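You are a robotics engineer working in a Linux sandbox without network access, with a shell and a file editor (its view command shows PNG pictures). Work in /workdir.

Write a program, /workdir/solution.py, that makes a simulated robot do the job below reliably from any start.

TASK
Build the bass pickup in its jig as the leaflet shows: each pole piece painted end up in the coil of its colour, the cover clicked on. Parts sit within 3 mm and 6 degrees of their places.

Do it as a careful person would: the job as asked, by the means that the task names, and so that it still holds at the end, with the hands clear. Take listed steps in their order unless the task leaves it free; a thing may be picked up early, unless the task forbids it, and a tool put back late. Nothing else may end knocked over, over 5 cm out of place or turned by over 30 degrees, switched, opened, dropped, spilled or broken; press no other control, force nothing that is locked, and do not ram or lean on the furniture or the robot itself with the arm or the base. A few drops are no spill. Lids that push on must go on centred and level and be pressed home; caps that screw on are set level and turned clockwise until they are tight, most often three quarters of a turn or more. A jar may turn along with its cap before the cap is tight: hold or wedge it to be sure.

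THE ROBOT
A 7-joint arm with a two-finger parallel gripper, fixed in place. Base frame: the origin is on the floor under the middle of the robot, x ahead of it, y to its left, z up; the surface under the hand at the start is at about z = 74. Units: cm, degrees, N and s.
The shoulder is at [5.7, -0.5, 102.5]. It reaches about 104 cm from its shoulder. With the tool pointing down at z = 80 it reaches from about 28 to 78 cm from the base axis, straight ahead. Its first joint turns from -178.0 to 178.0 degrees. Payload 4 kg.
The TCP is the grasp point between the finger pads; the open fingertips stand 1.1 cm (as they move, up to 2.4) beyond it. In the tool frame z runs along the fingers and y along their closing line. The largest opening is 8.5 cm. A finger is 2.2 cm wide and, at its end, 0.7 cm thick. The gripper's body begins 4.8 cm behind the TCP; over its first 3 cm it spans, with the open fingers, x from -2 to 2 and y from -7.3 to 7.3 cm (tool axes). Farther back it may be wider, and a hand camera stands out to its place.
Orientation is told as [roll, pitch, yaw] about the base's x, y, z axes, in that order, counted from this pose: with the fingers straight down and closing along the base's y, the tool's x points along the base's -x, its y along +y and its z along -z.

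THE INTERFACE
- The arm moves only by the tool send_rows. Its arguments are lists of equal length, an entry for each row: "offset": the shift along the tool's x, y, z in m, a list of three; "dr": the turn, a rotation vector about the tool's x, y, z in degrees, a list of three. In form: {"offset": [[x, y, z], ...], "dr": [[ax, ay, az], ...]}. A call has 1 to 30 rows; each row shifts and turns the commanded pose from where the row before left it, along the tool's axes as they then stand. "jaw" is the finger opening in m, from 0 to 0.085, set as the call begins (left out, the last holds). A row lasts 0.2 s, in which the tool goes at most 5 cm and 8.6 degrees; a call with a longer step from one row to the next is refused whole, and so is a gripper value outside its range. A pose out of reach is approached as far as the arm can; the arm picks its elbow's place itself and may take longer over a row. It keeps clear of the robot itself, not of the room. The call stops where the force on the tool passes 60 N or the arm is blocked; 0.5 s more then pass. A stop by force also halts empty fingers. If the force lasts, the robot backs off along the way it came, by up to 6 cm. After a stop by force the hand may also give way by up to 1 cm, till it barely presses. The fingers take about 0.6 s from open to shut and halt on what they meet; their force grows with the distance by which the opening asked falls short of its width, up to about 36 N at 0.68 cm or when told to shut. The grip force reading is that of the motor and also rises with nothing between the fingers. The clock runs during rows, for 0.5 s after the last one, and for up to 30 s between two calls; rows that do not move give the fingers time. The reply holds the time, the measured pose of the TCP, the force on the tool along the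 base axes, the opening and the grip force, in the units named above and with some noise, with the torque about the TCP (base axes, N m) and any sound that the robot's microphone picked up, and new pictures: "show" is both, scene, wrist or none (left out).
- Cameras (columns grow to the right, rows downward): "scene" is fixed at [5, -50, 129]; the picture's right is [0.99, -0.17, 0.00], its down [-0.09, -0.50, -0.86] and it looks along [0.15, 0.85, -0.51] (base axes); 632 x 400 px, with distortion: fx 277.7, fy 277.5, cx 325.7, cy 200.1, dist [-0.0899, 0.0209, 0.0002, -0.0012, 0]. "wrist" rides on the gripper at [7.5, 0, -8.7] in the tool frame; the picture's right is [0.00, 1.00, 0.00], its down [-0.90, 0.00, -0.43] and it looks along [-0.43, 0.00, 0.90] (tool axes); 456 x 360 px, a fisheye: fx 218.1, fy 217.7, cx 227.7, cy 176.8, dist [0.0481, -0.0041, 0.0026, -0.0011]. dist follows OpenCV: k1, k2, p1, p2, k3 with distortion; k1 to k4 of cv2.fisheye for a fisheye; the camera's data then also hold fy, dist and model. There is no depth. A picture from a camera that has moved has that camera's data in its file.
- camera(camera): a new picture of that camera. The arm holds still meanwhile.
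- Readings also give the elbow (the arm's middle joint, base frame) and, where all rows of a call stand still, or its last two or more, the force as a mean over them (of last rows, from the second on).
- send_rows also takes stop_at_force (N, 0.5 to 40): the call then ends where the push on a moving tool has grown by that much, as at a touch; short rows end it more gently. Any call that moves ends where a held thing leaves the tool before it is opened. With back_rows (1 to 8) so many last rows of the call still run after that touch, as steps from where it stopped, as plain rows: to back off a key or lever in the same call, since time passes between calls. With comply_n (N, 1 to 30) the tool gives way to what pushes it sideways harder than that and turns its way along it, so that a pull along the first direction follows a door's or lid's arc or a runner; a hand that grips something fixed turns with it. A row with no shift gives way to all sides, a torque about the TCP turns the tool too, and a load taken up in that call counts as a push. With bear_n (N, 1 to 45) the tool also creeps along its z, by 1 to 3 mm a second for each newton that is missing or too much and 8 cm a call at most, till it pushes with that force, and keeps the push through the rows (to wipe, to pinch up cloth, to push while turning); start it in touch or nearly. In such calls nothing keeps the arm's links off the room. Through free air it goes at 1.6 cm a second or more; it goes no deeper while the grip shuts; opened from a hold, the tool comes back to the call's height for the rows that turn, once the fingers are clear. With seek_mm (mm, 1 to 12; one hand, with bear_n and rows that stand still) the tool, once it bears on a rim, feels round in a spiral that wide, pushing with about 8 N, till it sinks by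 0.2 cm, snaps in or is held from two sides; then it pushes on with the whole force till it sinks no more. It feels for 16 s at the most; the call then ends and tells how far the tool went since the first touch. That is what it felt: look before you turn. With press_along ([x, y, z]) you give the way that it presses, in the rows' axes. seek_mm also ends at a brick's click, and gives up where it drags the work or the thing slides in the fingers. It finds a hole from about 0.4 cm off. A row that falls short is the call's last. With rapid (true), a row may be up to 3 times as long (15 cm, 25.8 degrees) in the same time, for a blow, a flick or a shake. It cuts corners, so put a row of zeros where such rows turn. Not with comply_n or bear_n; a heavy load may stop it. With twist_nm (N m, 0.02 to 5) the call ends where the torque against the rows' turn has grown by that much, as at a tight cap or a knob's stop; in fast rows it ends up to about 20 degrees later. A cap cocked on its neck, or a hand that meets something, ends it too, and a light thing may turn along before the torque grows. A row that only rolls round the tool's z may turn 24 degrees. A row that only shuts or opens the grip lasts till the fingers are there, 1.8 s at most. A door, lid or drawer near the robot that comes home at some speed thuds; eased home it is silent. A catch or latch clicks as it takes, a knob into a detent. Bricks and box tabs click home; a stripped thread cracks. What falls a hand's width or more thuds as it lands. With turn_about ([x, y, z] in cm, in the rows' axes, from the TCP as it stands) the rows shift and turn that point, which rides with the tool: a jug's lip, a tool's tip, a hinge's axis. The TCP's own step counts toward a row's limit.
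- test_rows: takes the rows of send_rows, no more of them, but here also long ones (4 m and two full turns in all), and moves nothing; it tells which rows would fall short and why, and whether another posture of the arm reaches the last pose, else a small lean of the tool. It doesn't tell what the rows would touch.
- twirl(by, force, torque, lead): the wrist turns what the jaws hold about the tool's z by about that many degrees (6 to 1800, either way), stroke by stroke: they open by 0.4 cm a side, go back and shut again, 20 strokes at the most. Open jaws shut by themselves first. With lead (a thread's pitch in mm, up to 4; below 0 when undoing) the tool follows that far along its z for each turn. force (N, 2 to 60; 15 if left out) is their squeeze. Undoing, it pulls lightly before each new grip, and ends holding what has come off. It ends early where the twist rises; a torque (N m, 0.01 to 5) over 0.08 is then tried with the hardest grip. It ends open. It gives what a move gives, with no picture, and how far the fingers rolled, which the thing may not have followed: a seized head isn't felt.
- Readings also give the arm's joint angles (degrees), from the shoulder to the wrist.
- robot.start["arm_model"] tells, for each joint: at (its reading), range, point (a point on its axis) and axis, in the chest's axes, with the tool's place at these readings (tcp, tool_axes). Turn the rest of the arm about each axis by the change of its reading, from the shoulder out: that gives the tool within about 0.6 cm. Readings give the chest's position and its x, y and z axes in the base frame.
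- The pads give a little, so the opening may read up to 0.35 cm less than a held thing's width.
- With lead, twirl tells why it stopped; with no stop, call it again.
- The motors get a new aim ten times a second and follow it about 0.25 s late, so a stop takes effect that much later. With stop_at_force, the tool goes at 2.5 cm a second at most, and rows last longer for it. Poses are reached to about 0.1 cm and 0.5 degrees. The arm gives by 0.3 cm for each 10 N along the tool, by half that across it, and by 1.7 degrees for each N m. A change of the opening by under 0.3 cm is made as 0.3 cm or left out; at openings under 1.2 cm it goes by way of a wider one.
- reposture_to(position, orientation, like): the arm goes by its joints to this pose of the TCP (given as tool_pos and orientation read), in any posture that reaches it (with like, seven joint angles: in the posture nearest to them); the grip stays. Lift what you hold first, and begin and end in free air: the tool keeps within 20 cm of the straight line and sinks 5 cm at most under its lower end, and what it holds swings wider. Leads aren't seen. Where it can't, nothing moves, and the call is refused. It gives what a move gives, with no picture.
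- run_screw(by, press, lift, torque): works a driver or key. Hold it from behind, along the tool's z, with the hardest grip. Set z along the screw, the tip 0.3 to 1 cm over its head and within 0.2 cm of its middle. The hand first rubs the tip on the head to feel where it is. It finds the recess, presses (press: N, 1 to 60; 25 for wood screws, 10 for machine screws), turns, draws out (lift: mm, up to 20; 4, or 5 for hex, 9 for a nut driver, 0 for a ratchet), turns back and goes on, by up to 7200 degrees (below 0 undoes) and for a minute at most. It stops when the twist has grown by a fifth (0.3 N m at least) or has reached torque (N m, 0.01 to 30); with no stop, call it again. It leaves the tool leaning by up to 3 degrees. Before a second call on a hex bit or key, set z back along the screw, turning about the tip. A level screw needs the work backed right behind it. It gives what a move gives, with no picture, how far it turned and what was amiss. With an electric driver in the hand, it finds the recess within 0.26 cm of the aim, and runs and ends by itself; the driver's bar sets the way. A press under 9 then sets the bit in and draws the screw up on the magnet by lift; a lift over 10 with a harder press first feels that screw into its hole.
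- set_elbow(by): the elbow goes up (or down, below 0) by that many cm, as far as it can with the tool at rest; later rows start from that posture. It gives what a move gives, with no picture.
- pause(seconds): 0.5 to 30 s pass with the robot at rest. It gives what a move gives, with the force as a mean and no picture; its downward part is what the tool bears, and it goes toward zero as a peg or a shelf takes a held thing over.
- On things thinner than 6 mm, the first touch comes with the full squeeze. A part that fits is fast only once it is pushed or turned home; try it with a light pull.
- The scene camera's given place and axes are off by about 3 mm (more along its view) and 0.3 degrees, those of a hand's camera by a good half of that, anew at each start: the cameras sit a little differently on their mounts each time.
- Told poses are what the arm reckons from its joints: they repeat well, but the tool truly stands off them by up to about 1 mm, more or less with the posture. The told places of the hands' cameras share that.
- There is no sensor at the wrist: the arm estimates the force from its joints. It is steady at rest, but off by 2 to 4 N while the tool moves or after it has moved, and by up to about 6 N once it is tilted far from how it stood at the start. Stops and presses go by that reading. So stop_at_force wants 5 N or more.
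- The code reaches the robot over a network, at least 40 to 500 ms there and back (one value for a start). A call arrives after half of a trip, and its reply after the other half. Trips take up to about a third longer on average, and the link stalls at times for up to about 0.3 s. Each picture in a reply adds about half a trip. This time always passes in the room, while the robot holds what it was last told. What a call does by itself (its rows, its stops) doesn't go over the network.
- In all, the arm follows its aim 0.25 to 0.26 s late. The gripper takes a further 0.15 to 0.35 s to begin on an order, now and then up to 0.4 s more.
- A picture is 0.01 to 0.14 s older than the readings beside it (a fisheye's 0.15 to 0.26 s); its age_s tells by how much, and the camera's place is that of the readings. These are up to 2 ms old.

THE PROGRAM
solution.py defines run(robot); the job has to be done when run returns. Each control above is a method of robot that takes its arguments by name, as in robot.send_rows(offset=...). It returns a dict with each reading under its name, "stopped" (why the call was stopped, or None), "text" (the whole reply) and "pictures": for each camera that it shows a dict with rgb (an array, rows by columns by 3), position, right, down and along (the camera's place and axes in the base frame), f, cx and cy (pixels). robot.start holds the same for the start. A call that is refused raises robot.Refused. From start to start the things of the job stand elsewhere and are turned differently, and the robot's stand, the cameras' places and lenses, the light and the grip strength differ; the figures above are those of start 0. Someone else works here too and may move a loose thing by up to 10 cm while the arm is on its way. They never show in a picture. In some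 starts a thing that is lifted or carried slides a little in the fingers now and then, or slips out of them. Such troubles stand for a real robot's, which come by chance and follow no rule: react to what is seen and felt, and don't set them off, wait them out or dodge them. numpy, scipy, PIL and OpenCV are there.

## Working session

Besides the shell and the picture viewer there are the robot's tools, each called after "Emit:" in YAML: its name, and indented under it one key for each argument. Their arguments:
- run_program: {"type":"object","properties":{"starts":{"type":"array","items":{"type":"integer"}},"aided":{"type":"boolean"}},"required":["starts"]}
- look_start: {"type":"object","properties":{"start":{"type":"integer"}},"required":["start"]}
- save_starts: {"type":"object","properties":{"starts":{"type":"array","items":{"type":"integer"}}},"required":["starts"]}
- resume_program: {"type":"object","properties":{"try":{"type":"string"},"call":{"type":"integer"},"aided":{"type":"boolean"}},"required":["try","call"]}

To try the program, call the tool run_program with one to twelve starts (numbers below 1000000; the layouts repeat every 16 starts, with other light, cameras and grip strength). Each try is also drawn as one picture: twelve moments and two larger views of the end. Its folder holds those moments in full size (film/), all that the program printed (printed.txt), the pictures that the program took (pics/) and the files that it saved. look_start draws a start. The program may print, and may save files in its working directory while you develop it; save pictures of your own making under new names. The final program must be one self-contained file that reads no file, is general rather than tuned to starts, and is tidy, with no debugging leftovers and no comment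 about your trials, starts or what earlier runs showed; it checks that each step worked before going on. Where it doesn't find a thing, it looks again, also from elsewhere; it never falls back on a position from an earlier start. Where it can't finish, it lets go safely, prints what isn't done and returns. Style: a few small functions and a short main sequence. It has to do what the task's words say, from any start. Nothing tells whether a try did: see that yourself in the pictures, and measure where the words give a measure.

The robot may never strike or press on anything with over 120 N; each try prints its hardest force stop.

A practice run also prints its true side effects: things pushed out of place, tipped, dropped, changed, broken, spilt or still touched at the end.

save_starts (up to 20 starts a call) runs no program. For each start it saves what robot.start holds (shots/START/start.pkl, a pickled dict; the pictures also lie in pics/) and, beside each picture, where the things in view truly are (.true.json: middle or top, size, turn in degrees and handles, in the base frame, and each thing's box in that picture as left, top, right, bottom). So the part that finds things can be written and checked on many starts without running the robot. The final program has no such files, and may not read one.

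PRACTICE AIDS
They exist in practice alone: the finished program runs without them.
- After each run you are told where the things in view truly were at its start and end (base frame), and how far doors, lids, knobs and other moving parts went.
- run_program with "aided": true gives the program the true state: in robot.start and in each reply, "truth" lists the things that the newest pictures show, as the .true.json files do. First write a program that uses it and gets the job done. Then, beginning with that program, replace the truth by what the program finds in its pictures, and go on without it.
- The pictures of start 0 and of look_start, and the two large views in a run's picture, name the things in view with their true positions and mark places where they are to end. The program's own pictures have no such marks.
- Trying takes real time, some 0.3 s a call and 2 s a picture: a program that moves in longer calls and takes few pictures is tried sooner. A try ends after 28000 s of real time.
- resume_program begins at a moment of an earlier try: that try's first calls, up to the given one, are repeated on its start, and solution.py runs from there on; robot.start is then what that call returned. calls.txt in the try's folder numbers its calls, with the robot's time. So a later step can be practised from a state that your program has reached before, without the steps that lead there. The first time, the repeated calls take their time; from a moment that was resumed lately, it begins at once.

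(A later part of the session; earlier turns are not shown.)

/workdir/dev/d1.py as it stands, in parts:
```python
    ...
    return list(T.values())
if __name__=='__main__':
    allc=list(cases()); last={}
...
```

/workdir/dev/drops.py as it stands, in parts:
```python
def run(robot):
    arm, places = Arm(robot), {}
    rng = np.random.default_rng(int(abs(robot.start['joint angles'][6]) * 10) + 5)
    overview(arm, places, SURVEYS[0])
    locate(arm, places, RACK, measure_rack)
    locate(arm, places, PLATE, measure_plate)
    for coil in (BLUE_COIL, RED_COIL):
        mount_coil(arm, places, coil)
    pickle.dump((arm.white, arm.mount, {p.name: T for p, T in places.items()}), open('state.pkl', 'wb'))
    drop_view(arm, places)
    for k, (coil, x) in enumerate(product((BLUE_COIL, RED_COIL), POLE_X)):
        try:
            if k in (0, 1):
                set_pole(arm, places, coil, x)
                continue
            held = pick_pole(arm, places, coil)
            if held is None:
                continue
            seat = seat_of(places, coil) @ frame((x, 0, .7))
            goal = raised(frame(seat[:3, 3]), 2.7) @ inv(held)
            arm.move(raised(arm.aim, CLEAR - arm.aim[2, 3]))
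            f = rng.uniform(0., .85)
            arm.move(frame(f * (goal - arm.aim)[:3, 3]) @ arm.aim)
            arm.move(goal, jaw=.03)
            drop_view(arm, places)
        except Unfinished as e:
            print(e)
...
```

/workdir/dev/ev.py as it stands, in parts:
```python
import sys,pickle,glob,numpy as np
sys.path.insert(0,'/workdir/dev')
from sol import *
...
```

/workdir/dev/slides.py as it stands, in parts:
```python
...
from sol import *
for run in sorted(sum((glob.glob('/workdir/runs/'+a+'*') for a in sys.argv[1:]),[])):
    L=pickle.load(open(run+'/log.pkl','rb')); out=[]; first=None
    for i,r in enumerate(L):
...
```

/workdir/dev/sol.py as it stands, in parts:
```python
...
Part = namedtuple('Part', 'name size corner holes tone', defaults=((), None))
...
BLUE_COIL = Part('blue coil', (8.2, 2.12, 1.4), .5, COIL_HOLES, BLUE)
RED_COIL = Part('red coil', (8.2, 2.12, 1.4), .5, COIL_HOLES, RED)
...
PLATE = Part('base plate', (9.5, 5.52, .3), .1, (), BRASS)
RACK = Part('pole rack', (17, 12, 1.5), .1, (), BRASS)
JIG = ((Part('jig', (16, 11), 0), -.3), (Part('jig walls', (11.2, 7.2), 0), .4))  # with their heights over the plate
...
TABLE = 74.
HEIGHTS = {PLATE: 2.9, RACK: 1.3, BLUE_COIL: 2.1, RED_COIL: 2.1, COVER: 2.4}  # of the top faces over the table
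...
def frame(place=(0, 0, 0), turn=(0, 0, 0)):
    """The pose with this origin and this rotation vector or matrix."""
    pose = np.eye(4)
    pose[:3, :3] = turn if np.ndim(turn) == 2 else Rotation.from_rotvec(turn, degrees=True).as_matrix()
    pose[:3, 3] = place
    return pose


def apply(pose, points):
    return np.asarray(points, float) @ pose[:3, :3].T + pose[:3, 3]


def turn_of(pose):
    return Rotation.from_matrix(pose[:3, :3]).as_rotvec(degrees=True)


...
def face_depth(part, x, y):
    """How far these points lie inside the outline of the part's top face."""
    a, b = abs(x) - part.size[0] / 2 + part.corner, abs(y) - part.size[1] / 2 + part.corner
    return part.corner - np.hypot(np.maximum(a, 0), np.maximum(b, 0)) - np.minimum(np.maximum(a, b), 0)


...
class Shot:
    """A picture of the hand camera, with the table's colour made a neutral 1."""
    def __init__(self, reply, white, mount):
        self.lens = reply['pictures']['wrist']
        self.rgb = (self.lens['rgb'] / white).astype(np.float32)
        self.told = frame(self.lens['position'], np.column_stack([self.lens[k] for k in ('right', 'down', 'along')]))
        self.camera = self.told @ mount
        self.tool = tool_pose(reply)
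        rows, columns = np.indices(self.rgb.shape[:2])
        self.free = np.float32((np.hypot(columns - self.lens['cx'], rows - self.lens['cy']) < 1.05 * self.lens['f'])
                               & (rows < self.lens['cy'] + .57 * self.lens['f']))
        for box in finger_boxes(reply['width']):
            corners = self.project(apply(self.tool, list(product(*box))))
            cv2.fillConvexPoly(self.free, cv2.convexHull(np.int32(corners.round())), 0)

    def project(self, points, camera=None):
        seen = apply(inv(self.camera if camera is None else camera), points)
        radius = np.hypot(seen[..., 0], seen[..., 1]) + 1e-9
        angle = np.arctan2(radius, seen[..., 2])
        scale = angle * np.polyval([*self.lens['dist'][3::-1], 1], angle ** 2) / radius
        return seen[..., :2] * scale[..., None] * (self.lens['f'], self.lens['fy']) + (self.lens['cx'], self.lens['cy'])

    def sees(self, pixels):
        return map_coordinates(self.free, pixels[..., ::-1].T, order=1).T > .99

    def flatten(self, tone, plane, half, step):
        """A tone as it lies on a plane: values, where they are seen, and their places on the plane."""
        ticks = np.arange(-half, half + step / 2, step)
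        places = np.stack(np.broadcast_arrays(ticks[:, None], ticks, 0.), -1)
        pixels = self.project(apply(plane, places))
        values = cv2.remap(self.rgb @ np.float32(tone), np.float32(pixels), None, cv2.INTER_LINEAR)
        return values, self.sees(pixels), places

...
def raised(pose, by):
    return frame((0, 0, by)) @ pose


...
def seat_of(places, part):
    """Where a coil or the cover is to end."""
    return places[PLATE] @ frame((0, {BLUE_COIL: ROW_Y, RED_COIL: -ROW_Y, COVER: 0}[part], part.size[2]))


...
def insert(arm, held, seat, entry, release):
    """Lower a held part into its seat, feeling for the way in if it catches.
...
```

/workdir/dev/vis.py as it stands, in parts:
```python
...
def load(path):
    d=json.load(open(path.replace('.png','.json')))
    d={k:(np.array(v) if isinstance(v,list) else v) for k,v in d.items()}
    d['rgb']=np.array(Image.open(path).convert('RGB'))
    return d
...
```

Emit:
run_program:
  starts: [38,41,42,45,47]
  aided: true

```text
start 38: the program ran to its end; ended at 288 s after 161 calls; force stops 0; side effects: none; picture: runs/016_start38/film.png
truly, at the start (base frame, cm): red pickup coil middle [63.5, -31.5, 75.5], turned -94.0 degrees; blue pickup coil middle [69.5, -32.5, 75.5], turned -86.0 degrees; pickup cover middle [77.4, -35.1, 75.6], turned 60.0 degrees; t-shirt middle [69.8, 35.5, 75.1], its own corners (two of the hem, then the upper outer ends) [[85.5, 40.0, 74.9], [85.5, 30.8, 75.0], [75.3, 25.5, 75.0], [75.3, 45.6, 75.0]], the middle of its top edge [88.1, 35.5, 74.2], 29% lying open
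truly, at the end (base frame, cm): red pickup coil middle [69.9, -12.0, 77.6], turned -90.0 degrees; red tipped pole piece middle [69.7, -7.4, 78.3], turned -89.0 degrees; red tipped pole piece middle [68.1, -5.9, 77.1], turned 52.0 degrees; red tipped pole piece middle [70.7, -8.7, 79.3], turned -91.0 degrees; red tipped pole piece middle [72.5, -1.7, 74.5], turned -14.0 degrees; blue pickup coil middle [72.2, -11.9, 77.6], turned -89.0 degrees; blue tipped pole piece middle [72.1, -9.0, 77.9], turned -90.0 degrees; blue tipped pole piece middle [72.1, -11.0, 77.9], turned -90.0 degrees; blue tipped pole piece middle [74.0, 15.0, 75.8], turned -90.0 degrees; blue tipped pole piece middle [74.0, 3.0, 75.8], turned -90.0 degrees; pickup cover middle [77.4, -35.1, 75.6], turned 60.0 degrees; pickup base plate middle [71.0, -12.0, 77.2], turned -90.0 degrees; pickup jig middle [71.0, -12.0, 75.6], turned -90.0 degrees; coil board middle [71.0, -32.0, 74.4], turned -90.0 degrees; pole rack middle [71.0, 9.0, 74.7], turned -90.0 degrees; pickup leaflet middle [93.5, -10.2, 87.3], turned -90.0 degrees
seeks 0 sounds [] [] cpu 5

start 41: the program ran to its end; ended at 306 s after 175 calls; force stops 0; side effects: none; picture: runs/016_start41/film.png
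truly, at the start (base frame, cm): red pickup coil middle [54.2, -22.8, 75.5], turned 26.0 degrees; red tipped pole piece middle [58.0, 25.0, 75.8], turned -90.0 degrees; red tipped pole piece middle [58.0, 13.0, 75.8], turned -90.0 degrees; red tipped pole piece middle [64.0, 21.0, 75.8], turned -90.0 degrees; red tipped pole piece middle [64.0, 17.0, 75.8], turned -90.0 degrees; blue pickup coil middle [60.9, -13.7, 75.2], turned -10.0 degrees; blue tipped pole piece middle [58.0, 21.0, 75.8], turned -90.0 degrees; blue tipped pole piece middle [58.0, 17.0, 75.8], turned -90.0 degrees; blue tipped pole piece middle [64.0, 25.0, 75.8], turned -90.0 degrees; blue tipped pole piece middle [64.0, 13.0, 75.8], turned -90.0 degrees; pickup cover middle [67.1, -24.9, 75.6], turned -49.0 degrees; pickup base plate middle [61.0, -2.0, 77.2], turned -90.0 degrees; pickup jig middle [61.0, -2.0, 75.6], turned -90.0 degrees; coil board middle [61.0, -22.0, 74.4], turned -90.0 degrees; pickup leaflet middle [85.3, -7.9, 87.3], turned -84.0 degrees; pole rack middle [61.0, 19.0, 74.7], turned -90.0 degrees
truly, at the end (base frame, cm): red pickup coil middle [59.8, -2.0, 77.6], turned -90.0 degrees; red tipped pole piece middle [61.3, 7.1, 74.5], turned -121.0 degrees; red tipped pole piece middle [59.7, 2.6, 78.4], turned -93.0 degrees; red tipped pole piece middle [63.9, 21.0, 75.8], turned -90.0 degrees; red tipped pole piece middle [60.5, -2.2, 79.3], turned -89.0 degrees; blue pickup coil middle [62.2, -2.0, 77.6], turned -91.0 degrees; blue tipped pole piece middle [62.2, -1.1, 77.9], turned -90.0 degrees; blue tipped pole piece middle [62.2, 0.9, 77.9], turned -90.0 degrees; blue tipped pole piece middle [64.0, 5.2, 77.1], turned -40.0 degrees; blue tipped pole piece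 middle [62.1, 8.4, 74.5], turned 9.0 degrees; pickup cover middle [67.1, -24.9, 75.6], turned -49.0 degrees; pickup base plate middle [61.0, -2.0, 77.2], turned -90.0 degrees; pickup jig middle [61.0, -2.0, 75.6], turned -90.0 degrees; coil board middle [61.0, -22.0, 74.4], turned -90.0 degrees; pole rack middle [60.9, 19.0, 74.7], turned -90.0 degrees; pickup leaflet middle [85.3, -7.9, 87.3], turned -84.0 degrees
seeks 0 sounds [] [] cpu 5

start 42: the program ran to its end; ended at 397 s after 177 calls; force stops 0; side effects: none; picture: runs/016_start42/film.png
truly, at the start (base frame, cm): red pickup coil middle [54.7, -15.0, 75.4], turned -161.0 degrees; red tipped pole piece middle [63.0, 25.0, 75.8], turned -90.0 degrees; red tipped pole piece middle [63.0, 13.0, 75.8], turned -90.0 degrees; red tipped pole piece middle [69.0, 21.0, 75.8], turned -90.0 degrees; red tipped pole piece middle [69.0, 17.0, 75.8], turned -90.0 degrees; blue pickup coil middle [66.4, -13.6, 75.2], turned 160.0 degrees; blue tipped pole piece middle [63.0, 21.0, 75.8], turned -90.0 degrees; blue tipped pole piece middle [63.0, 17.0, 75.8], turned -90.0 degrees; blue tipped pole piece middle [69.0, 25.0, 75.8], turned -90.0 degrees; blue tipped pole piece middle [69.0, 13.0, 75.8], turned -90.0 degrees; pickup cover middle [73.7, -25.1, 75.6], turned -87.0 degrees; pickup base plate middle [66.0, -2.0, 77.2], turned -90.0 degrees; pickup jig middle [66.0, -2.0, 75.6], turned -90.0 degrees; pole rack middle [66.0, 19.0, 74.7], turned -90.0 degrees; coil board middle [66.0, -22.0, 74.4], turned -90.0 degrees
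truly, at the end (base frame, cm): red pickup coil middle [64.8, -2.0, 77.6], turned 90.0 degrees; red tipped pole piece middle [64.6, 3.5, 77.8], turned -179.0 degrees; red tipped pole piece middle [70.1, 5.2, 77.1], turned -58.0 degrees; red tipped pole piece middle [67.9, 15.0, 76.5], turned -103.0 degrees; red tipped pole piece middle [65.5, 0.3, 79.3], turned -90.0 degrees; blue pickup coil middle [67.1, -2.0, 77.6], turned 90.0 degrees; blue tipped pole piece middle [67.1, -1.0, 77.9], turned -90.0 degrees; blue tipped pole piece middle [67.1, 0.9, 77.9], turned -90.0 degrees; blue tipped pole piece middle [69.9, 9.9, 74.5], turned -89.0 degrees; blue tipped pole piece middle [65.7, 6.6, 74.5], turned 83.0 degrees; pickup cover middle [73.7, -25.1, 75.6], turned -87.0 degrees; pickup base plate middle [66.0, -2.0, 77.2], turned -90.0 degrees; pickup jig middle [66.0, -2.0, 75.6], turned -90.0 degrees; coil board middle [66.0, -22.0, 74.4], turned -90.0 degrees; pole rack middle [65.8, 18.9, 74.7], turned -90.0 degrees; pickup leaflet middle [90.7, -4.0, 87.3], turned -85.0 degrees
seeks 0 sounds [] [(170, '', 'the held thing left the tool')] cpu 5

start 45: the program ran to its end; ended at 323 s after 181 calls; force stops 0; side effects: none; picture: runs/016_start45/film.png
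truly, at the start (base frame, cm): red pickup coil middle [54.9, -10.4, 75.4], turned -158.0 degrees; blue pickup coil middle [64.5, -17.5, 75.5], turned -86.0 degrees; pickup cover middle [73.9, -14.8, 75.6], turned -124.0 degrees
truly, at the end (base frame, cm): red pickup coil middle [64.8, 3.0, 77.6], turned 90.0 degrees; red tipped pole piece middle [62.4, 14.1, 74.5], turned 30.0 degrees; red tipped pole piece middle [64.2, 10.6, 77.6], turned -99.0 degrees; red tipped pole piece middle [69.0, 26.5, 75.8], turned -92.0 degrees; red tipped pole piece middle [65.1, 12.7, 74.5], turned -171.0 degrees; blue pickup coil middle [67.2, 3.0, 77.6], turned -91.0 degrees; blue tipped pole piece middle [67.1, 4.0, 77.9], turned -95.0 degrees; blue tipped pole piece middle [67.2, 5.9, 77.9], turned -95.0 degrees; blue tipped pole piece middle [71.2, 2.9, 77.1], turned -127.0 degrees; blue tipped pole piece middle [71.4, 13.9, 74.5], turned -49.0 degrees; pickup cover middle [73.9, -14.8, 75.6], turned -124.0 degrees; pickup base plate middle [66.0, 3.0, 77.2], turned -90.0 degrees; pickup jig middle [66.0, 3.0, 75.6], turned -90.0 degrees; coil board middle [66.0, -17.0, 74.4], turned -90.0 degrees; pole rack middle [65.9, 24.6, 74.7], turned -92.0 degrees; pickup leaflet middle [90.3, 8.8, 87.3], turned -91.0 degrees
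seeks 0 sounds [] [] cpu 6

start 47: the program ran to its end; ended at 321 s after 163 calls; force stops 0; side effects: none; picture: runs/016_start47/film.png
truly, at the start (base frame, cm): red pickup coil middle [52.2, -15.6, 75.5], turned 82.0 degrees; red tipped pole piece middle [58.0, 35.0, 75.8], turned -90.0 degrees; blue pickup coil middle [59.5, -12.5, 75.5], turned -86.0 degrees; pickup cover middle [69.6, -12.9, 75.6], turned 98.0 degrees; pole rack middle [61.0, 29.0, 74.7], turned -90.0 degrees; pickup base plate middle [61.0, 8.0, 77.2], turned -90.0 degrees; pickup jig middle [61.0, 8.0, 75.6], turned -90.0 degrees; t-shirt middle [59.8, 55.5, 75.1], its own corners (two of the hem, then the upper outer ends) [[75.5, 60.0, 74.9], [75.5, 50.8, 75.0], [65.3, 45.5, 75.0], [65.3, 65.6, 75.0]], the middle of its top edge [78.1, 55.5, 74.2], 29% lying open
truly, at the end (base frame, cm): red pickup coil middle [59.9, 8.1, 77.6], turned 90.0 degrees; red tipped pole piece middle [59.6, 15.8, 77.6], turned -90.0 degrees; red tipped pole piece middle [59.6, 14.7, 77.6], turned 79.0 degrees; red tipped pole piece middle [62.1, 24.7, 76.0], turned -155.0 degrees; red tipped pole piece middle [63.9, 27.0, 75.8], turned -90.0 degrees; blue pickup coil middle [62.2, 8.0, 77.6], turned -90.0 degrees; blue tipped pole piece middle [62.2, 10.9, 77.9], turned -90.0 degrees; blue tipped pole piece middle [62.2, 9.0, 77.9], turned -90.0 degrees; blue tipped pole piece middle [63.1, 25.5, 76.5], turned -95.0 degrees; blue tipped pole piece middle [64.0, 23.0, 75.8], turned -90.0 degrees; pickup cover middle [69.6, -12.9, 75.6], turned 98.0 degrees; pole rack middle [60.9, 29.0, 74.7], turned -90.0 degrees; pickup base plate middle [61.0, 8.0, 77.2], turned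 -90.0 degrees; pickup jig middle [61.0, 8.0, 75.6], turned -90.0 degrees; t-shirt middle [59.8, 55.5, 75.1], its own corners (two of the hem, then the upper outer ends) [[75.5, 60.0, 74.9], [75.5, 50.8, 75.0], [65.3, 45.5, 75.0], [65.3, 65.6, 75.0]], the middle of its top edge [78.1, 55.5, 74.2], 29% lying open; pickup leaflet middle [85.5, 5.1, 87.3], turned -93.0 degrees
seeks 0 sounds [] [(113, 'close_on', 'the force on the tool change')] cpu 6
```

```bash
cd /workdir/dev; cat > dropset.py <<'EOF'
import sys,pickle,glob,numpy as np
sys.path.insert(0,'/workdir/dev')
from sol import *
from PIL import Image, ImageDraw
def axis_of(t):
    return t['tilt']
def rounds(pattern='016_*'):
    for run in sorted(glob.glob('/workdir/runs/'+pattern)):
        L=pickle.load(open(run+'/log.pkl','rb')); white,mount,pl=pickle.load(open(run+'/state.pkl','rb'))
        idx=[i for i,r in enumerate(L) if 'drop_view' in r.get('tag','') and 'wrist' in r.get('pictures',{})]
        R=[]
        for k in range(0,len(idx),6):
            ii=idx[k:k+6]; T=[]
            for i in ii[::-1]:
                for t in L[i]['truth']:
                    if 'pole p' in t['name'] and all(norm(np.subtract(t['centre'],u['centre']))>.6 for u in T): T.append(t)
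            R.append(([Shot(L[i],white,mount) for i in ii],T,ii))
        yield run[-2:],R,{p:pl[p.name] for p in HEIGHTS if p.name in pl}
def cases():
    for run,R,places in rounds():
        for k in range(1,len(R)):
            new=[t for t in R[k][1] if all(norm(np.subtract(t['centre'],u['centre']))>.3 for u in R[k-1][1])]
            gone=[t for t in R[k-1][1] if all(norm(np.subtract(t['centre'],u['centre']))>.3 for u in R[k][1])]
            yield f'{run}.{k}',R[k-1][0],R[k][0],new,gone,places,R[k][1]
if __name__=='__main__':
    for name,a,b,new,gone,places,T in cases():
        d=[inv(x.told)@y.told for x,y in zip(a,b)]
        print(name,'dpos %.2f dang %.2f'%(max(norm(q[:3,3]) for q in d),max(norm(turn_of(q)) for q in d)),[((np.array(t['centre'])-(*places[PLATE][:2,3],0)).round(1).tolist(),t['yaw'],t['tilt']) for t in new],len(gone))
EOF
python3 dropset.py
cat > d2.py <<'EOF'
from dropset import *
C={c[0]:c for c in cases()}
name,a,b,new,gone,places,T=C[sys.argv[1]]
ims=[]
for x,y in zip(a,b):
    d=cv2.GaussianBlur(y.rgb-x.rgb,(0,0),.7)
    ims.append(np.uint8(np.clip(128+d*400,0,255))[::-1,::-1][50:])
Image.fromarray(np.vstack([np.hstack(ims[:3]),np.hstack(ims[3:][::-1])])).save('/tmp/m1.png')
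EOF
python3 d2.py 41.1
```

```text
38.1 dpos 0.11 dang 0.39 [([-1.4, 4.7, 78.3], -88.0, 9), ([1.0, 3.1, 77.9], -90.0, 0), ([1.0, 1.2, 77.9], -90.0, 0)] 3
38.2 dpos 0.23 dang 0.51 [([-3.0, 6.2, 77.1], 52.0, 90)] 1
38.3 dpos 0.15 dang 0.38 [([-0.4, 3.4, 79.3], -91.0, 0)] 1
38.4 dpos 0.18 dang 0.37 [([1.4, 10.4, 74.5], -14.0, 90)] 1
41.1 dpos 0.19 dang 0.52 [([1.3, 0.9, 77.9], -90.0, 0), ([1.3, 2.9, 77.9], -90.0, 0), ([1.2, 10.4, 74.5], 8.0, 90)] 3
41.2 dpos 0.20 dang 0.41 [([3.1, 7.2, 77.1], -40.0, 90)] 1
41.3 dpos 0.14 dang 0.40 [([-1.2, 4.6, 78.4], -93.0, 32)] 1
41.4 dpos 0.20 dang 0.26 [([-2.3, 20.5, 76.5], -91.0, 0)] 1
41.5 dpos 0.13 dang 0.33 [([0.4, 9.1, 74.5], -121.0, 90)] 1
41.6 dpos 0.23 dang 0.30 [([-0.4, -0.2, 79.3], -89.0, 0)] 1
42.1 dpos 0.12 dang 0.53 [([1.1, 1.0, 77.9], -90.0, 0), ([1.1, 2.9, 77.9], -90.0, 0), ([-0.3, 8.6, 74.5], 83.0, 90)] 3
42.2 dpos 0.18 dang 0.39 [([3.9, 11.9, 74.5], -87.0, 90)] 1
42.3 dpos 0.16 dang 0.56 [([4.1, 7.2, 77.1], -58.0, 90)] 1
42.4 dpos 0.19 dang 0.43 [([-1.4, 5.5, 77.8], -179.0, 90)] 1
42.5 dpos 0.17 dang 0.36 [([-0.5, 2.3, 79.3], -90.0, 0)] 1
42.6 dpos 0.15 dang 0.45 [([1.9, 17.0, 76.5], -103.0, 0)] 1
45.1 dpos 0.19 dang 0.55 [([1.1, 1.0, 77.9], -95.0, 0), ([1.1, 2.9, 77.9], -95.0, 0), ([5.3, 10.9, 74.5], -49.0, 90)] 3
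45.2 dpos 0.21 dang 0.50 [([5.1, -0.1, 77.1], -127.0, 89)] 1
45.3 dpos 0.20 dang 0.42 [([-1.9, 7.6, 77.6], -99.0, 0)] 1
45.4 dpos 0.16 dang 0.39 [([-2.3, 20.3, 76.5], -98.0, 0)] 1
45.5 dpos 0.19 dang 0.34 [([-3.7, 11.1, 74.5], 30.0, 90)] 1
45.6 dpos 0.15 dang 0.33 [([-1.0, 9.7, 74.5], -171.0, 90)] 1
47.1 dpos 0.07 dang 0.40 [([1.2, 2.9, 77.9], -90.0, 0), ([1.2, 1.0, 77.9], -90.0, 0), ([2.1, 17.5, 76.5], -95.0, 0)] 3
47.2 dpos 0.10 dang 0.43 [([-1.4, 7.4, 77.6], -90.0, 0)] 1
47.3 dpos 0.11 dang 0.48 [([-1.4, 7.8, 77.6], -90.0, 0), ([-1.4, 6.7, 77.6], 79.0, 180)] 2
47.4 dpos 0.17 dang 0.35 [([1.1, 16.7, 76.0], -155.0, 90)] 1
```

View /tmp/m1.png

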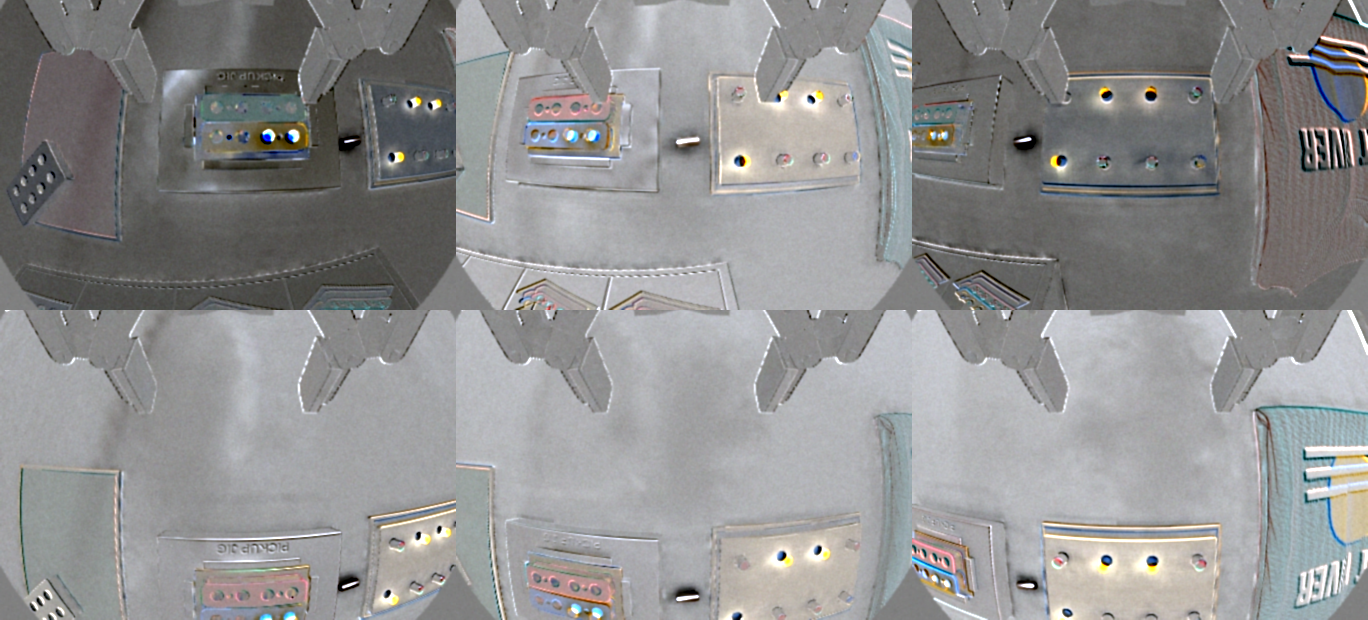

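```bash
cd /workdir/dev; cat > d3.py <<'EOF'
from dropset import *
STEP=.1; HALF=24
def change_map(before, after, plane):
    (old, seen, _), (new, also, _) = (shot.flatten(np.eye(3), plane, HALF, STEP) for shot in (before, after))
    seen &= also
    old *= np.median(new[seen] / (old[seen] + 1e-3))
    old, new = (np.sqrt(cv2.GaussianBlur(a, (0, 0), .7)+.02) for a in (old, new))
    drift = cv2.medianBlur(np.uint8(np.clip(128 + 400 * (new - old), 0, 255)), 41)
    new -= (drift - np.float32(128)) / 400
    near = np.ones((2, 2))
    near = cv2.getStructuringElement(cv2.MORPH_CROSS,(3,3))
    miss = np.maximum(new - cv2.dilate(old, near), cv2.erode(old, near) - new).max(2)
    return miss, seen
if __name__=='__main__':
    C={c[0]:c for c in cases()}
    rows=[]
    for key in sys.argv[1:]:
        name,a,b,new,gone,places,T=C[key]
        t=new[-1]; plane=frame(t['centre']); HALF=5.5
        ims=[];ims2=[]
        for x,y in zip(a,b):
            m,s=change_map(x,y,plane)
            ims.append(np.uint8(np.clip(m/.1,0,1)*255)[...,None]*np.ones(3,np.uint8)*s[...,None]+(~s)[...,None]*np.uint8((0,0,80)))
            ims2.append(np.uint8(np.clip(y.flatten(np.eye(3),plane,HALF,STEP)[0]*170,0,255)))
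        rows.append(np.hstack([i[20:-20,20:-20] for i in ims2+ims]))
    im=Image.fromarray(np.vstack(rows)); im.resize((int(im.width*1.8),int(im.height*1.8)),Image.BICUBIC).save('/tmp/m1.png')
EOF
python3 d3.py 38.2 38.4 41.3 41.5 42.1 42.2 42.4 45.3 47.4
```

```text
(no output)
```

View /tmp/m1.png

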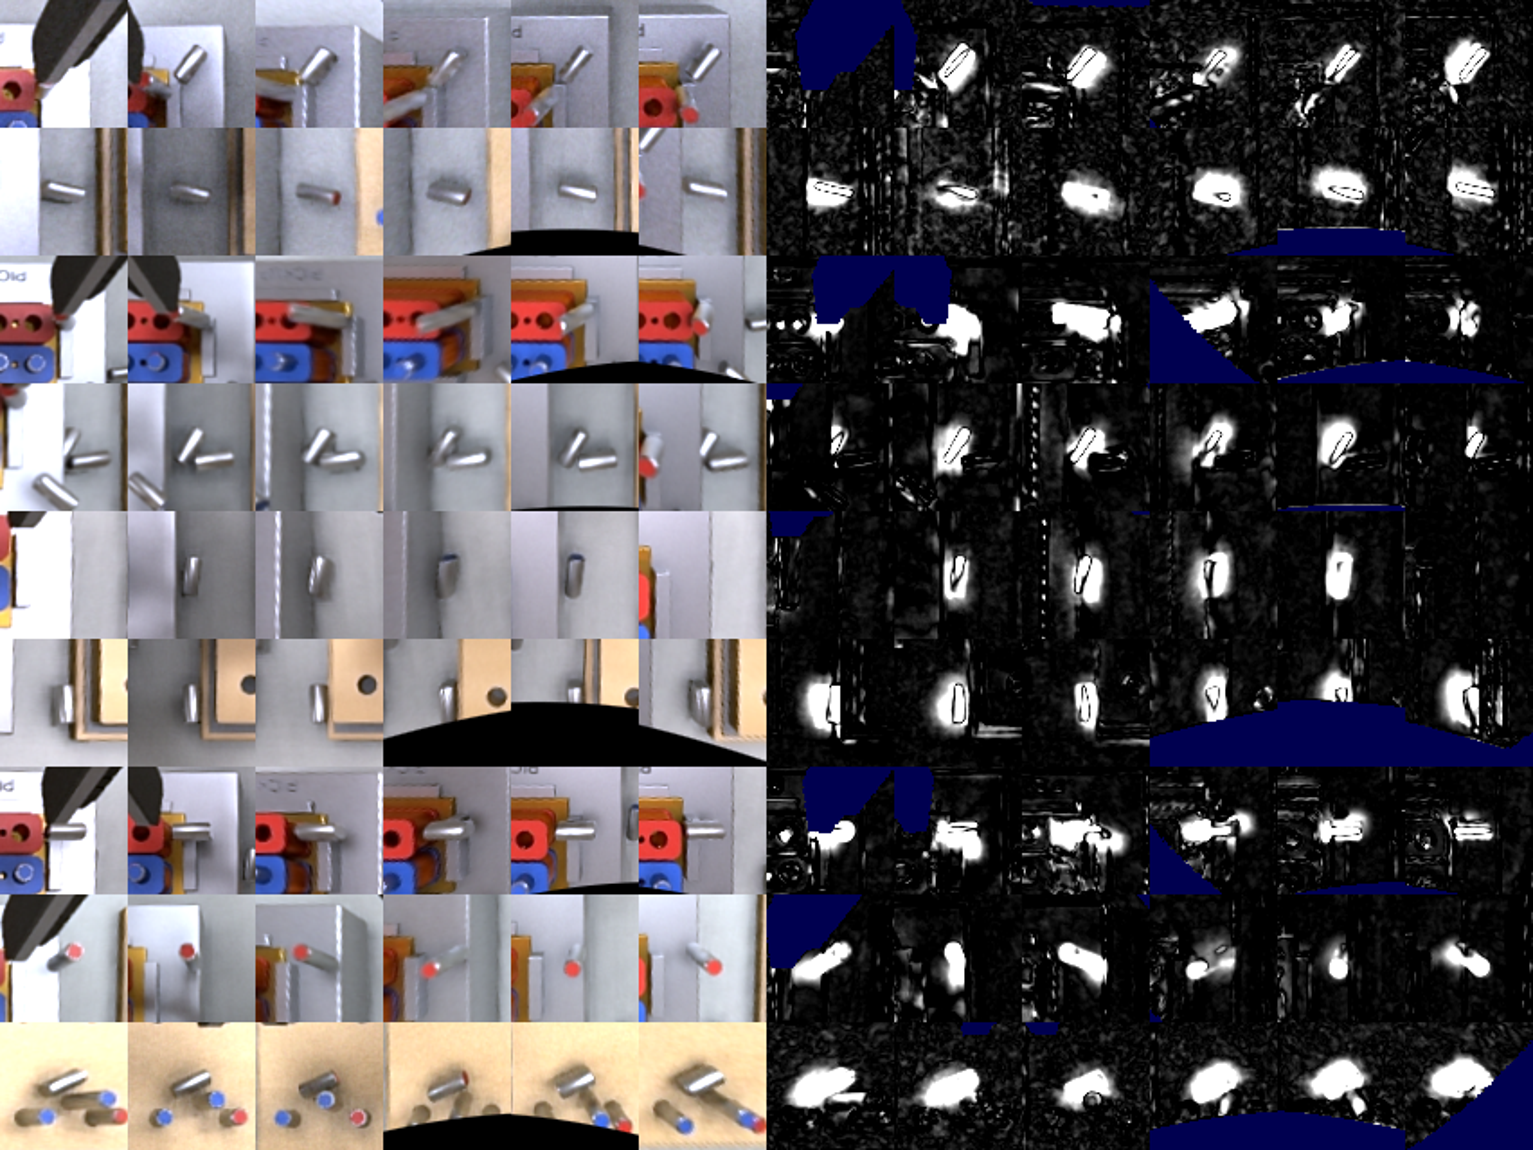

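```bash
cd /workdir/dev; cat > d4.py <<'EOF'
from dropset import *
import time
from scipy.ndimage import gaussian_filter
R_,L_=.48,2.1
def unit(v): return v/(norm(v,axis=-1,keepdims=True)+1e-9)
def sample(image,pixels):
    p=np.float32(pixels.reshape(len(pixels),-1,2))
    return cv2.remap(image,p,None,cv2.INTER_LINEAR).reshape(*pixels.shape[:-1],*image.shape[2:])
def change_map(before, after, z=76.):
    """in the pixels of after"""
    plane=frame((*after.camera[:2,3],z))
    (old, seen, places), (new, also, _) = (shot.flatten(np.eye(3), plane, 24, .1) for shot in (before, after))
    seen &= also
    old *= np.median(new[seen] / (old[seen] + 1e-3))
    old, new = (np.sqrt(cv2.GaussianBlur(a, (0, 0), .7)+.02) for a in (old, new))
    new -= (cv2.medianBlur(np.uint8(np.clip(128 + 400 * (new - old), 0, 255)), 51) - np.float32(128)) / 400
    near = cv2.getStructuringElement(cv2.MORPH_CROSS,(3,3))
    miss = np.maximum(new - cv2.dilate(old, near), cv2.erode(old, near) - new).max(2)
    return np.clip((miss-.02)/.06,0,1), seen, apply(plane,places), after.camera[:3,3]
def lookup(image,eye,points,z=76.):
    on=(points[...,:2]-eye[:2])*((eye[2]-z)/(eye[2]-points[...,2:]))
    return sample(image,((on+24)/.1)[...,::-1])
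def maps(a,b,known):
    M=[]
    for x,y in zip(a,b):
        c,seen,pl,eye=change_map(x,y)
        for top in known:
            for dz in np.linspace(0,top[3],4):
                p=np.array(top[:3])-(0,0,dz); s=(eye[2]-76)/(eye[2]-p[2])
                seen=seen&(norm(pl[...,:2]-eye[:2]-(p[:2]-eye[:2])*s,axis=-1)>.7*s)
        M.append((np.float32((c-.35)*seen),eye))
    return M
def coarse(M,centre):
    g=np.stack(np.meshgrid(centre[0]+np.arange(-22,18,.25),centre[1]+np.arange(-14,32,.25),np.arange(74.5,79.8,.4),indexing='ij'),-1)
    V=sum(lookup(cv2.GaussianBlur(m,(0,0),4),eye,g) for m,eye in M)
    k=np.unravel_index(V.argmax(),V.shape)
    V2=V.copy(); V2[norm((g-g[k])[...,:2],axis=-1)<2.5]=-9
    return g[k],V[k],V2.max()
T_=np.radians([20,45,75,105,135,160]); S_=np.linspace(-.9,.9,7)
def score(shots,M,mid,axis,w=1.):
    total=0
    for shot,(m,eye) in zip(shots,M):
        v=unit(mid-eye); side=unit(np.cross(axis,v)); back=np.cross(side,axis)*np.sign((axis*v).sum(-1,keepdims=True))
        pts=[mid+s*axis+e*R_*side for s in S_ for e in(-1,1)]; tan=[axis]*len(pts)
        for e,t in product((-1,1),T_):
            pts.append(mid+e*L_/2*axis+R_*(np.cos(t)*side-e*np.sin(t)*back)); tan.append(-np.sin(t)*side-e*np.cos(t)*back)
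        pts=np.stack(pts,1); n=unit(np.cross(v[:,None],np.stack(tan,1)))
        a,b=(shot.project(pts+d*n) for d in(-D,D))
        im=shot.root
        edge=np.tanh(norm(sample(im,a)-sample(im,b),axis=-1)/SAT)-.3
        total=total+(edge*sample(shot.free,a)).mean(1)
        inside=np.stack([(p+mid*.25)/1.25 for p in pts.transpose(1,0,2)]+[mid+s*axis for s in S_],1)
        total=total+w*lookup(m,eye,inside).mean(1)
    return total
D=.07; SAT=.08
def fine(shots,M,guess,w=1.,seed=0):
    rng=np.random.default_rng(seed)
    for s in shots: s.root=np.sqrt(s.rgb+.02)
    X=np.c_[guess+rng.normal(size=(3000,3))*(.4,.4,.6),unit(rng.normal(size=(3000,3)))]
    for spread in .3*.75**np.arange(10):
        X[:,2]=np.maximum(X[:,2],TABLE+.48)
        X[:,3:]=unit(X[:,3:])
        s=score(shots,M,X[:,:3],X[:,3:],w); k=np.argsort(-s)[:40]; best=X[k]
        X=np.r_[best,np.repeat(best,15,0)+rng.normal(size=(600,6))*spread]
    return best[0],s[k[0]]
def errors(h,t):
    e=h[:3]-t['centre']; tilt=np.degrees(np.arccos(abs(h[5]))); tt=min(t['tilt'],180-t['tilt'])
    dy=(np.degrees(np.arctan2(h[4],h[3]))-t['yaw'])%180-90 if tt>85 else 0
    return e,tilt-tt,dy
if __name__=='__main__':
    for name,a,b,new,gone,places,T in cases():
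        if name=='47.3': continue
        t=[t for t in new if t['centre'][2]!=77.9][-1]
        known=[(*g['centre'][:2],76.9,1.4) for g in gone]+[(*g['centre'][:2],79.,.7) for g in new if g is not t]
        t0=time.time(); M=maps(a,b,known); g,v,v2=coarse(M,places[PLATE][:2,3]); t1=time.time()
        h,s=fine(b,M,g); e,dt,dy=errors(h,t)
        print(name,'coarse',(g-t['centre']).round(1),'%.1f %.1f'%(v,v2),'fine',e.round(2),'tilt %d %+.0f yaw %+.0f score %.1f'%(t['tilt'],dt,dy,s),'%.1f %.1f'%(t1-t0,time.time()-t1))
EOF
python3 d4.py
```

```text
38.1 coarse [ 0.4 -0.4 -0.6] 2.9 1.0 fine [ 0.15 -0.13 -0.44] tilt 9 +11 yaw +0 score 6.0 1.5 0.4
38.2 coarse [-0.   0.1 -0.6] 2.5 0.8 fine [ 0.13 -0.06 -0.08] tilt 90 -9 yaw -1 score 5.3 0.8 0.4
38.3 coarse [ 0.4 -0.1 -0.8] 2.8 1.0 fine [ 0.11 -0.07 -0.27] tilt 0 +4 yaw +0 score 5.8 0.8 0.4
38.4 coarse [ 0.1 -0.1  0. ] 2.9 0.8 fine [ 0.06  0.07 -0.02] tilt 90 -32 yaw +2 score 5.7 0.8 0.4
41.1 coarse [-0.2  0.1  0. ] 3.0 0.8 fine [-0.05 -0.06 -0.02] tilt 90 -1 yaw -2 score 6.4 1.5 0.4
41.2 coarse [-0.3 -0.5 -0.6] 2.4 0.7 fine [-0.09 -0.36 -0.39] tilt 90 -46 yaw -18 score 5.0 0.8 0.4
41.3 coarse [ 0.2 -0.4 -0.7] 3.2 0.6 fine [-0.06  0.13 -0.25] tilt 32 -11 yaw +0 score 6.0 0.8 0.4
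41.4 coarse [ 0.3 -0.3 -0.8] 3.6 0.7 fine [ 0.01 -0.05  0.09] tilt 0 +3 yaw +0 score 7.0 0.8 0.4
41.5 coarse [-0.4  0.1  0. ] 1.8 1.4 fine [-0.32  0.02  0.62] tilt 90 -63 yaw -37 score 4.5 0.8 0.4
41.6 coarse [-0.1 -0.1  0.4] 2.2 0.6 fine [-0.07 -0.07  0.05] tilt 0 +4 yaw +0 score 5.4 0.7 0.4
42.1 coarse [-2.4 13.9  0.8] 1.0 0.9 fine [-2.48 13.92  1.25] tilt 90 -35 yaw -69 score 2.1 1.4 0.4
42.2 coarse [-0.6 -0.1  0. ] 2.3 0.9 fine [ 0.05  0.03 -0.02] tilt 90 -3 yaw +5 score 5.6 0.8 0.4
42.3 coarse [ 0.2 -0.2 -0.6] 1.8 0.8 fine [ 0.15 -0.14 -0.42] tilt 90 -31 yaw -23 score 3.9 0.8 0.4
42.4 coarse [ 0.2  0.3 -0.1] 2.5 0.8 fine [ 0.05 -0.07 -0.07] tilt 90 -2 yaw -5 score 6.1 0.8 0.4
42.5 coarse [ 0.3 -0.  -0.4] 2.5 0.6 fine [ 0.11 -0.02  0.07] tilt 0 +4 yaw +0 score 6.0 0.8 0.4
42.6 coarse [ 0.1 -0.2 -0.8] 3.5 0.9 fine [ 0.02  0.06 -0.05] tilt 0 +3 yaw +0 score 6.9 0.8 0.4
45.1 coarse [-0.3 -0.1  0. ] 2.2 1.2 fine [ 0.03 -0.01 -0.02] tilt 90 -1 yaw -0 score 4.3 1.4 0.4
45.2 coarse [-0.4  0.4 -0.2] 1.0 1.0 fine [ 0.06  0.03 -0.06] tilt 89 -4 yaw -2 score 2.6 0.8 0.4
45.3 coarse [ 0.1 -0.1  0.5] 2.6 1.0 fine [0.06 0.03 0.02] tilt 0 +1 yaw +0 score 5.9 0.8 0.4
45.4 coarse [ 0.3 -0.3 -0.8] 3.4 0.9 fine [ 0.02  0.03 -0.07] tilt 0 +4 yaw +0 score 7.1 0.8 0.4
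45.5 coarse [ 0.2 -0.1  0. ] 3.1 1.9 fine [ 0.06  0.05 -0.02] tilt 90 -1 yaw +3 score 6.1 0.8 0.4
45.6 coarse [-0.   0.3  0. ] 2.9 0.7 fine [0.05 0.13 0.04] tilt 90 -35 yaw -17 score 5.7 0.8 0.4
47.1 coarse [ 0.2 -0.2 -1.2] 3.4 1.2 fine [-0.04 -0.03 -0.45] tilt 0 +5 yaw +0 score 6.1 1.5 0.4
47.2 coarse [ 0.2 -0.1  0.5] 2.6 0.9 fine [0.03 0.   0.08] tilt 0 +3 yaw +0 score 6.3 0.8 0.4
47.4 coarse [-0.1 -0.2 -0.3] 3.7 1.1 fine [-0.14 -0.03 -0.32] tilt 90 -1 yaw +1 score 7.6 0.8 0.4
```

```bash
cd /workdir/dev; cat > d5.py <<'EOF'
from d4 import *
import d4
RACK_BASE=Part('b',(17,12),0); RACK_DECK=Part('d',(16,11),0); POLE=Part('pole',(.96,.96,2.1),.48)
def solids_of(places,T=(),skip=None):
    S=[(p,seat_of(places,p)) for p in (BLUE_COIL,RED_COIL)]+[(solid, raised(places[PLATE], height)) for solid, height in JIG[:1]]+[(PLATE,places[PLATE])]
    S+=[(RACK_DECK,raised(places[RACK],.2))]
    return S
def depth_in(solids,points):
    d=TABLE-points[...,2]
    for part,pose in solids:
        x,y,z=np.moveaxis(apply(inv(pose),points),-1,0)
        d=np.maximum(d,np.minimum(face_depth(part,x,y),-z))
    return d
P=dict(w=1.,edge=1.,along=1.,across=.5,phys=3.,flat=.1,sat=.08,D=.07,occl=1)
def score(shots,M,mid,axis,solids,vis):
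    total=0
    for shot,(m,eye),ok in zip(shots,M,vis):
        if not ok: continue
        v=unit(mid-eye); side=unit(np.cross(axis,v)); back=np.cross(side,axis)*np.sign((axis*v).sum(-1,keepdims=True))
        pts=[mid+s*axis+e*R_*side for s in S_ for e in(-1,1)]; tan=[axis]*len(pts)
        for e,t in product((-1,1),T_):
            pts.append(mid+e*L_/2*axis+R_*(np.cos(t)*side-e*np.sin(t)*back)); tan.append(-np.sin(t)*side-e*np.cos(t)*back)
        pts=np.stack(pts,1); n=unit(np.cross(v[:,None],np.stack(tan,1)))
        a,b=(shot.project(pts+d*n) for d in(-P['D'],P['D']))
        im=shot.root
        free=sample(shot.free,a)
        edge=np.tanh(norm(sample(im,a)-sample(im,b),axis=-1)/P['sat'])-.3
        total=total+P['edge']*(edge*free).mean(1)
        u=np.linspace(-.36,.36,7)[:,None,None]; s=np.linspace(-.85,.85,6)[:,None]
        w=np.sqrt(R_**2-u**2)
        g=mid[:,None,None]+u*side[:,None,None]+s*axis[:,None,None]-w*(back*np.sign((back*v).sum(-1,keepdims=True)))[:,None,None]
        I=sample(im,shot.project(g))
        al=np.tanh(norm(np.diff(I,axis=2),axis=-1)/P['sat']/2).mean((1,2)); ac=np.tanh(norm(np.diff(I.mean(2),axis=1),axis=-1)/P['sat']).mean(1)
        total=total+free.min(1)*(P['across']*ac-P['along']*al)
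        if m is not None: total=total+P['w']*lookup(m,eye,g).mean((1,2))
    total=total/max(sum(vis),1)
    side=unit(np.cross(axis,(0,0,1.))); low=np.cross(side,axis)
    skin=np.stack([mid+s*axis+R_*(np.cos(t)*side+np.sin(t)*low) for s in(-1.05,-.35,.35,1.05) for t in np.arange(8)*np.pi/4],1)
    d=depth_in(solids,skin).max(1)
    total-=P['phys']*.1*np.minimum(abs(d),1)
    az=abs(axis[:,2]); total-=P['flat']*np.minimum(np.minimum(az,np.sqrt(1-np.minimum(az,1)**2))/.3,1)
    return total
def fine(shots,M,guess,solids,seed=0):
    rng=np.random.default_rng(seed)
    for s in shots: s.root=np.sqrt(s.rgb+.02)
    vis=[s.sees(s.project(guess[None]))[0] and (not P['occl'] or depth_in(solids,guess+(0,0,.5)+np.linspace(.05,.3,12)[:,None]*(s.camera[:3,3]-guess)).max()<0) for s in shots]
    A=unit(rng.normal(size=(3000,3))*np.repeat([(1,1,1),(1,1,0.01),(1,1,.01),(1,1,1),(.02,.02,1)],600,0))
    X=np.c_[guess+(0,0,.3)+rng.normal(size=(3000,3))*(.35,.35,.5),A]
    for spread in .25*.75**np.arange(10):
        X[:,2]=np.maximum(X[:,2],TABLE+.48)
        X[:,3:]=unit(X[:,3:])
        s=score(shots,M,X[:,:3],X[:,3:],solids,vis); k=np.argsort(-s)[:60]; best=X[k]
        X=np.r_[best,np.repeat(best,10,0)+rng.normal(size=(600,6))*spread*(1,1,1,.7,.7,.7)]
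    return best[0],s[k[0]],sum(vis)
import os
def data():
    if os.path.exists('/tmp/d5.pkl'): return pickle.load(open('/tmp/d5.pkl','rb'))
    out=[]
    for name,a,b,new,gone,places,T in cases():
        if name=='47.3': continue
        t=[t for t in new if t['centre'][2]!=77.9][-1]
        known=[(*g['centre'][:2],76.9,1.4) for g in gone]+[(*g['centre'][:2],79.,.7) for g in new if g is not t]
        M=maps(a,b,known); g,v,v2=coarse(M,places[PLATE][:2,3])
        if norm(g-t['centre'])>2: g=np.array(t['centre'])+(.3,.2,0)
        out.append((name,b,M,g,t,solids_of(places)))
    pickle.dump(out,open('/tmp/d5.pkl','wb')); return out
def one(c):
    name,b,M,g,t,S=c
    h,s,n=fine(b,M,g,S); return (name,t,s,n,*errors(h,t))
if __name__=='__main__':
    from multiprocessing import Pool
    Dt=data(); base=dict(P)
    for k,arg in enumerate(sys.argv[1:]):
        P.update(base); P.update(eval('dict(%s)'%arg))
        with Pool(os.cpu_count()) as pool: res=pool.map(one,Dt)
        bad=[f"{name}:{e.round(1)} t{t['tilt']}{dt:+.0f} y{dy:+.0f} n{n}" for name,t,s,n,e,dt,dy in res if norm(e)>.3 or abs(dt)>12 or abs(dy)>10]
        print(arg,'median err %.2f'%np.median([norm(r[4]) for r in res]),'min score %.2f'%min(r[2] for r in res),len(bad),*bad)
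EOF
nproc; time python3 d5.py "" "w=0" "along=0" "along=2" "across=0" "phys=6" "flat=0" "sat=.05" "sat=.12" "w=.5"
```

```text
2
 median err 0.10 min score 0.61 0
w=0 median err 0.11 min score 0.35 3 38.1:[ 0.1  0.  -0.3] t9-9 y+0 n6 41.5:[ 0.7  1.3 -0. ] t90-0 y-50 n6 45.2:[ 0.7  1.1 -0.7] t89-84 y+14 n3
along=0 median err 0.10 min score 1.01 3 41.3:[ 0.1 -0.  -0.4] t32-32 y+0 n6 42.4:[ 0.2 -0.1 -0.4] t90-0 y+3 n6 45.2:[-0.5  0.4  0.6] t89-87 y+67 n3
along=2 median err 0.11 min score 0.11 3 42.5:[0.3 0.4 0.3] t0+30 y+0 n5 45.1:[-0.7 -0.1  0.5] t90-89 y-41 n5 45.2:[ 0.8  0.1 -1.4] t89-82 y+47 n3
across=0 median err 0.11 min score 0.19 1 45.1:[-0.5 -0.3  0.6] t90-88 y+14 n5
phys=6 median err 0.11 min score 0.60 0
flat=0 median err 0.09 min score 0.61 0
sat=.05 median err 0.12 min score 0.60 2 45.1:[-0.7 -0.1  0.5] t90-87 y-13 n5 45.2:[-0.5  0.3  0.7] t89-83 y-84 n3
sat=.12 median err 0.10 min score 0.58 0
w=.5 median err 0.11 min score 0.45 0
real	2m1.336s
user	3m16.750s
sys	0m15.067s
```

```bash
cd /workdir/dev; cat > s1.py <<'EOF'
from dropset import *
rows=[]
for run in ['013_start7','014_start33','014_start35','014_start36','014_start37','014_start34']:
    L=pickle.load(open('/workdir/runs/'+run+'/log.pkl','rb'))
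    white=np.median([r for r in L[1:] if 'wrist' in r.get('pictures',{})][0]['pictures']['wrist']['rgb'][40:300,60:400],axis=(0,1))
    idx=[i for i,r in enumerate(L) if r.get('tag','').startswith('look<view<inspect') and 'wrist' in r.get('pictures',{})]
    ims=[]
    for i in idx[-8:][::2]:
        c=[t for t in L[i]['truth'] if 'base plate' in t['name']][0]['centre']
        s=Shot(L[i],white,np.eye(4)); v=s.flatten(np.eye(3),frame((c[0],c[1],79)),5,.03)[0]
        ims.append(np.uint8(np.clip(v[67:-67]*190,0,255)))
    rows.append(np.hstack(ims))
Image.fromarray(np.vstack(rows)).save('/tmp/m1.png')
EOF
python3 s1.py
```

```text
(no output)
```

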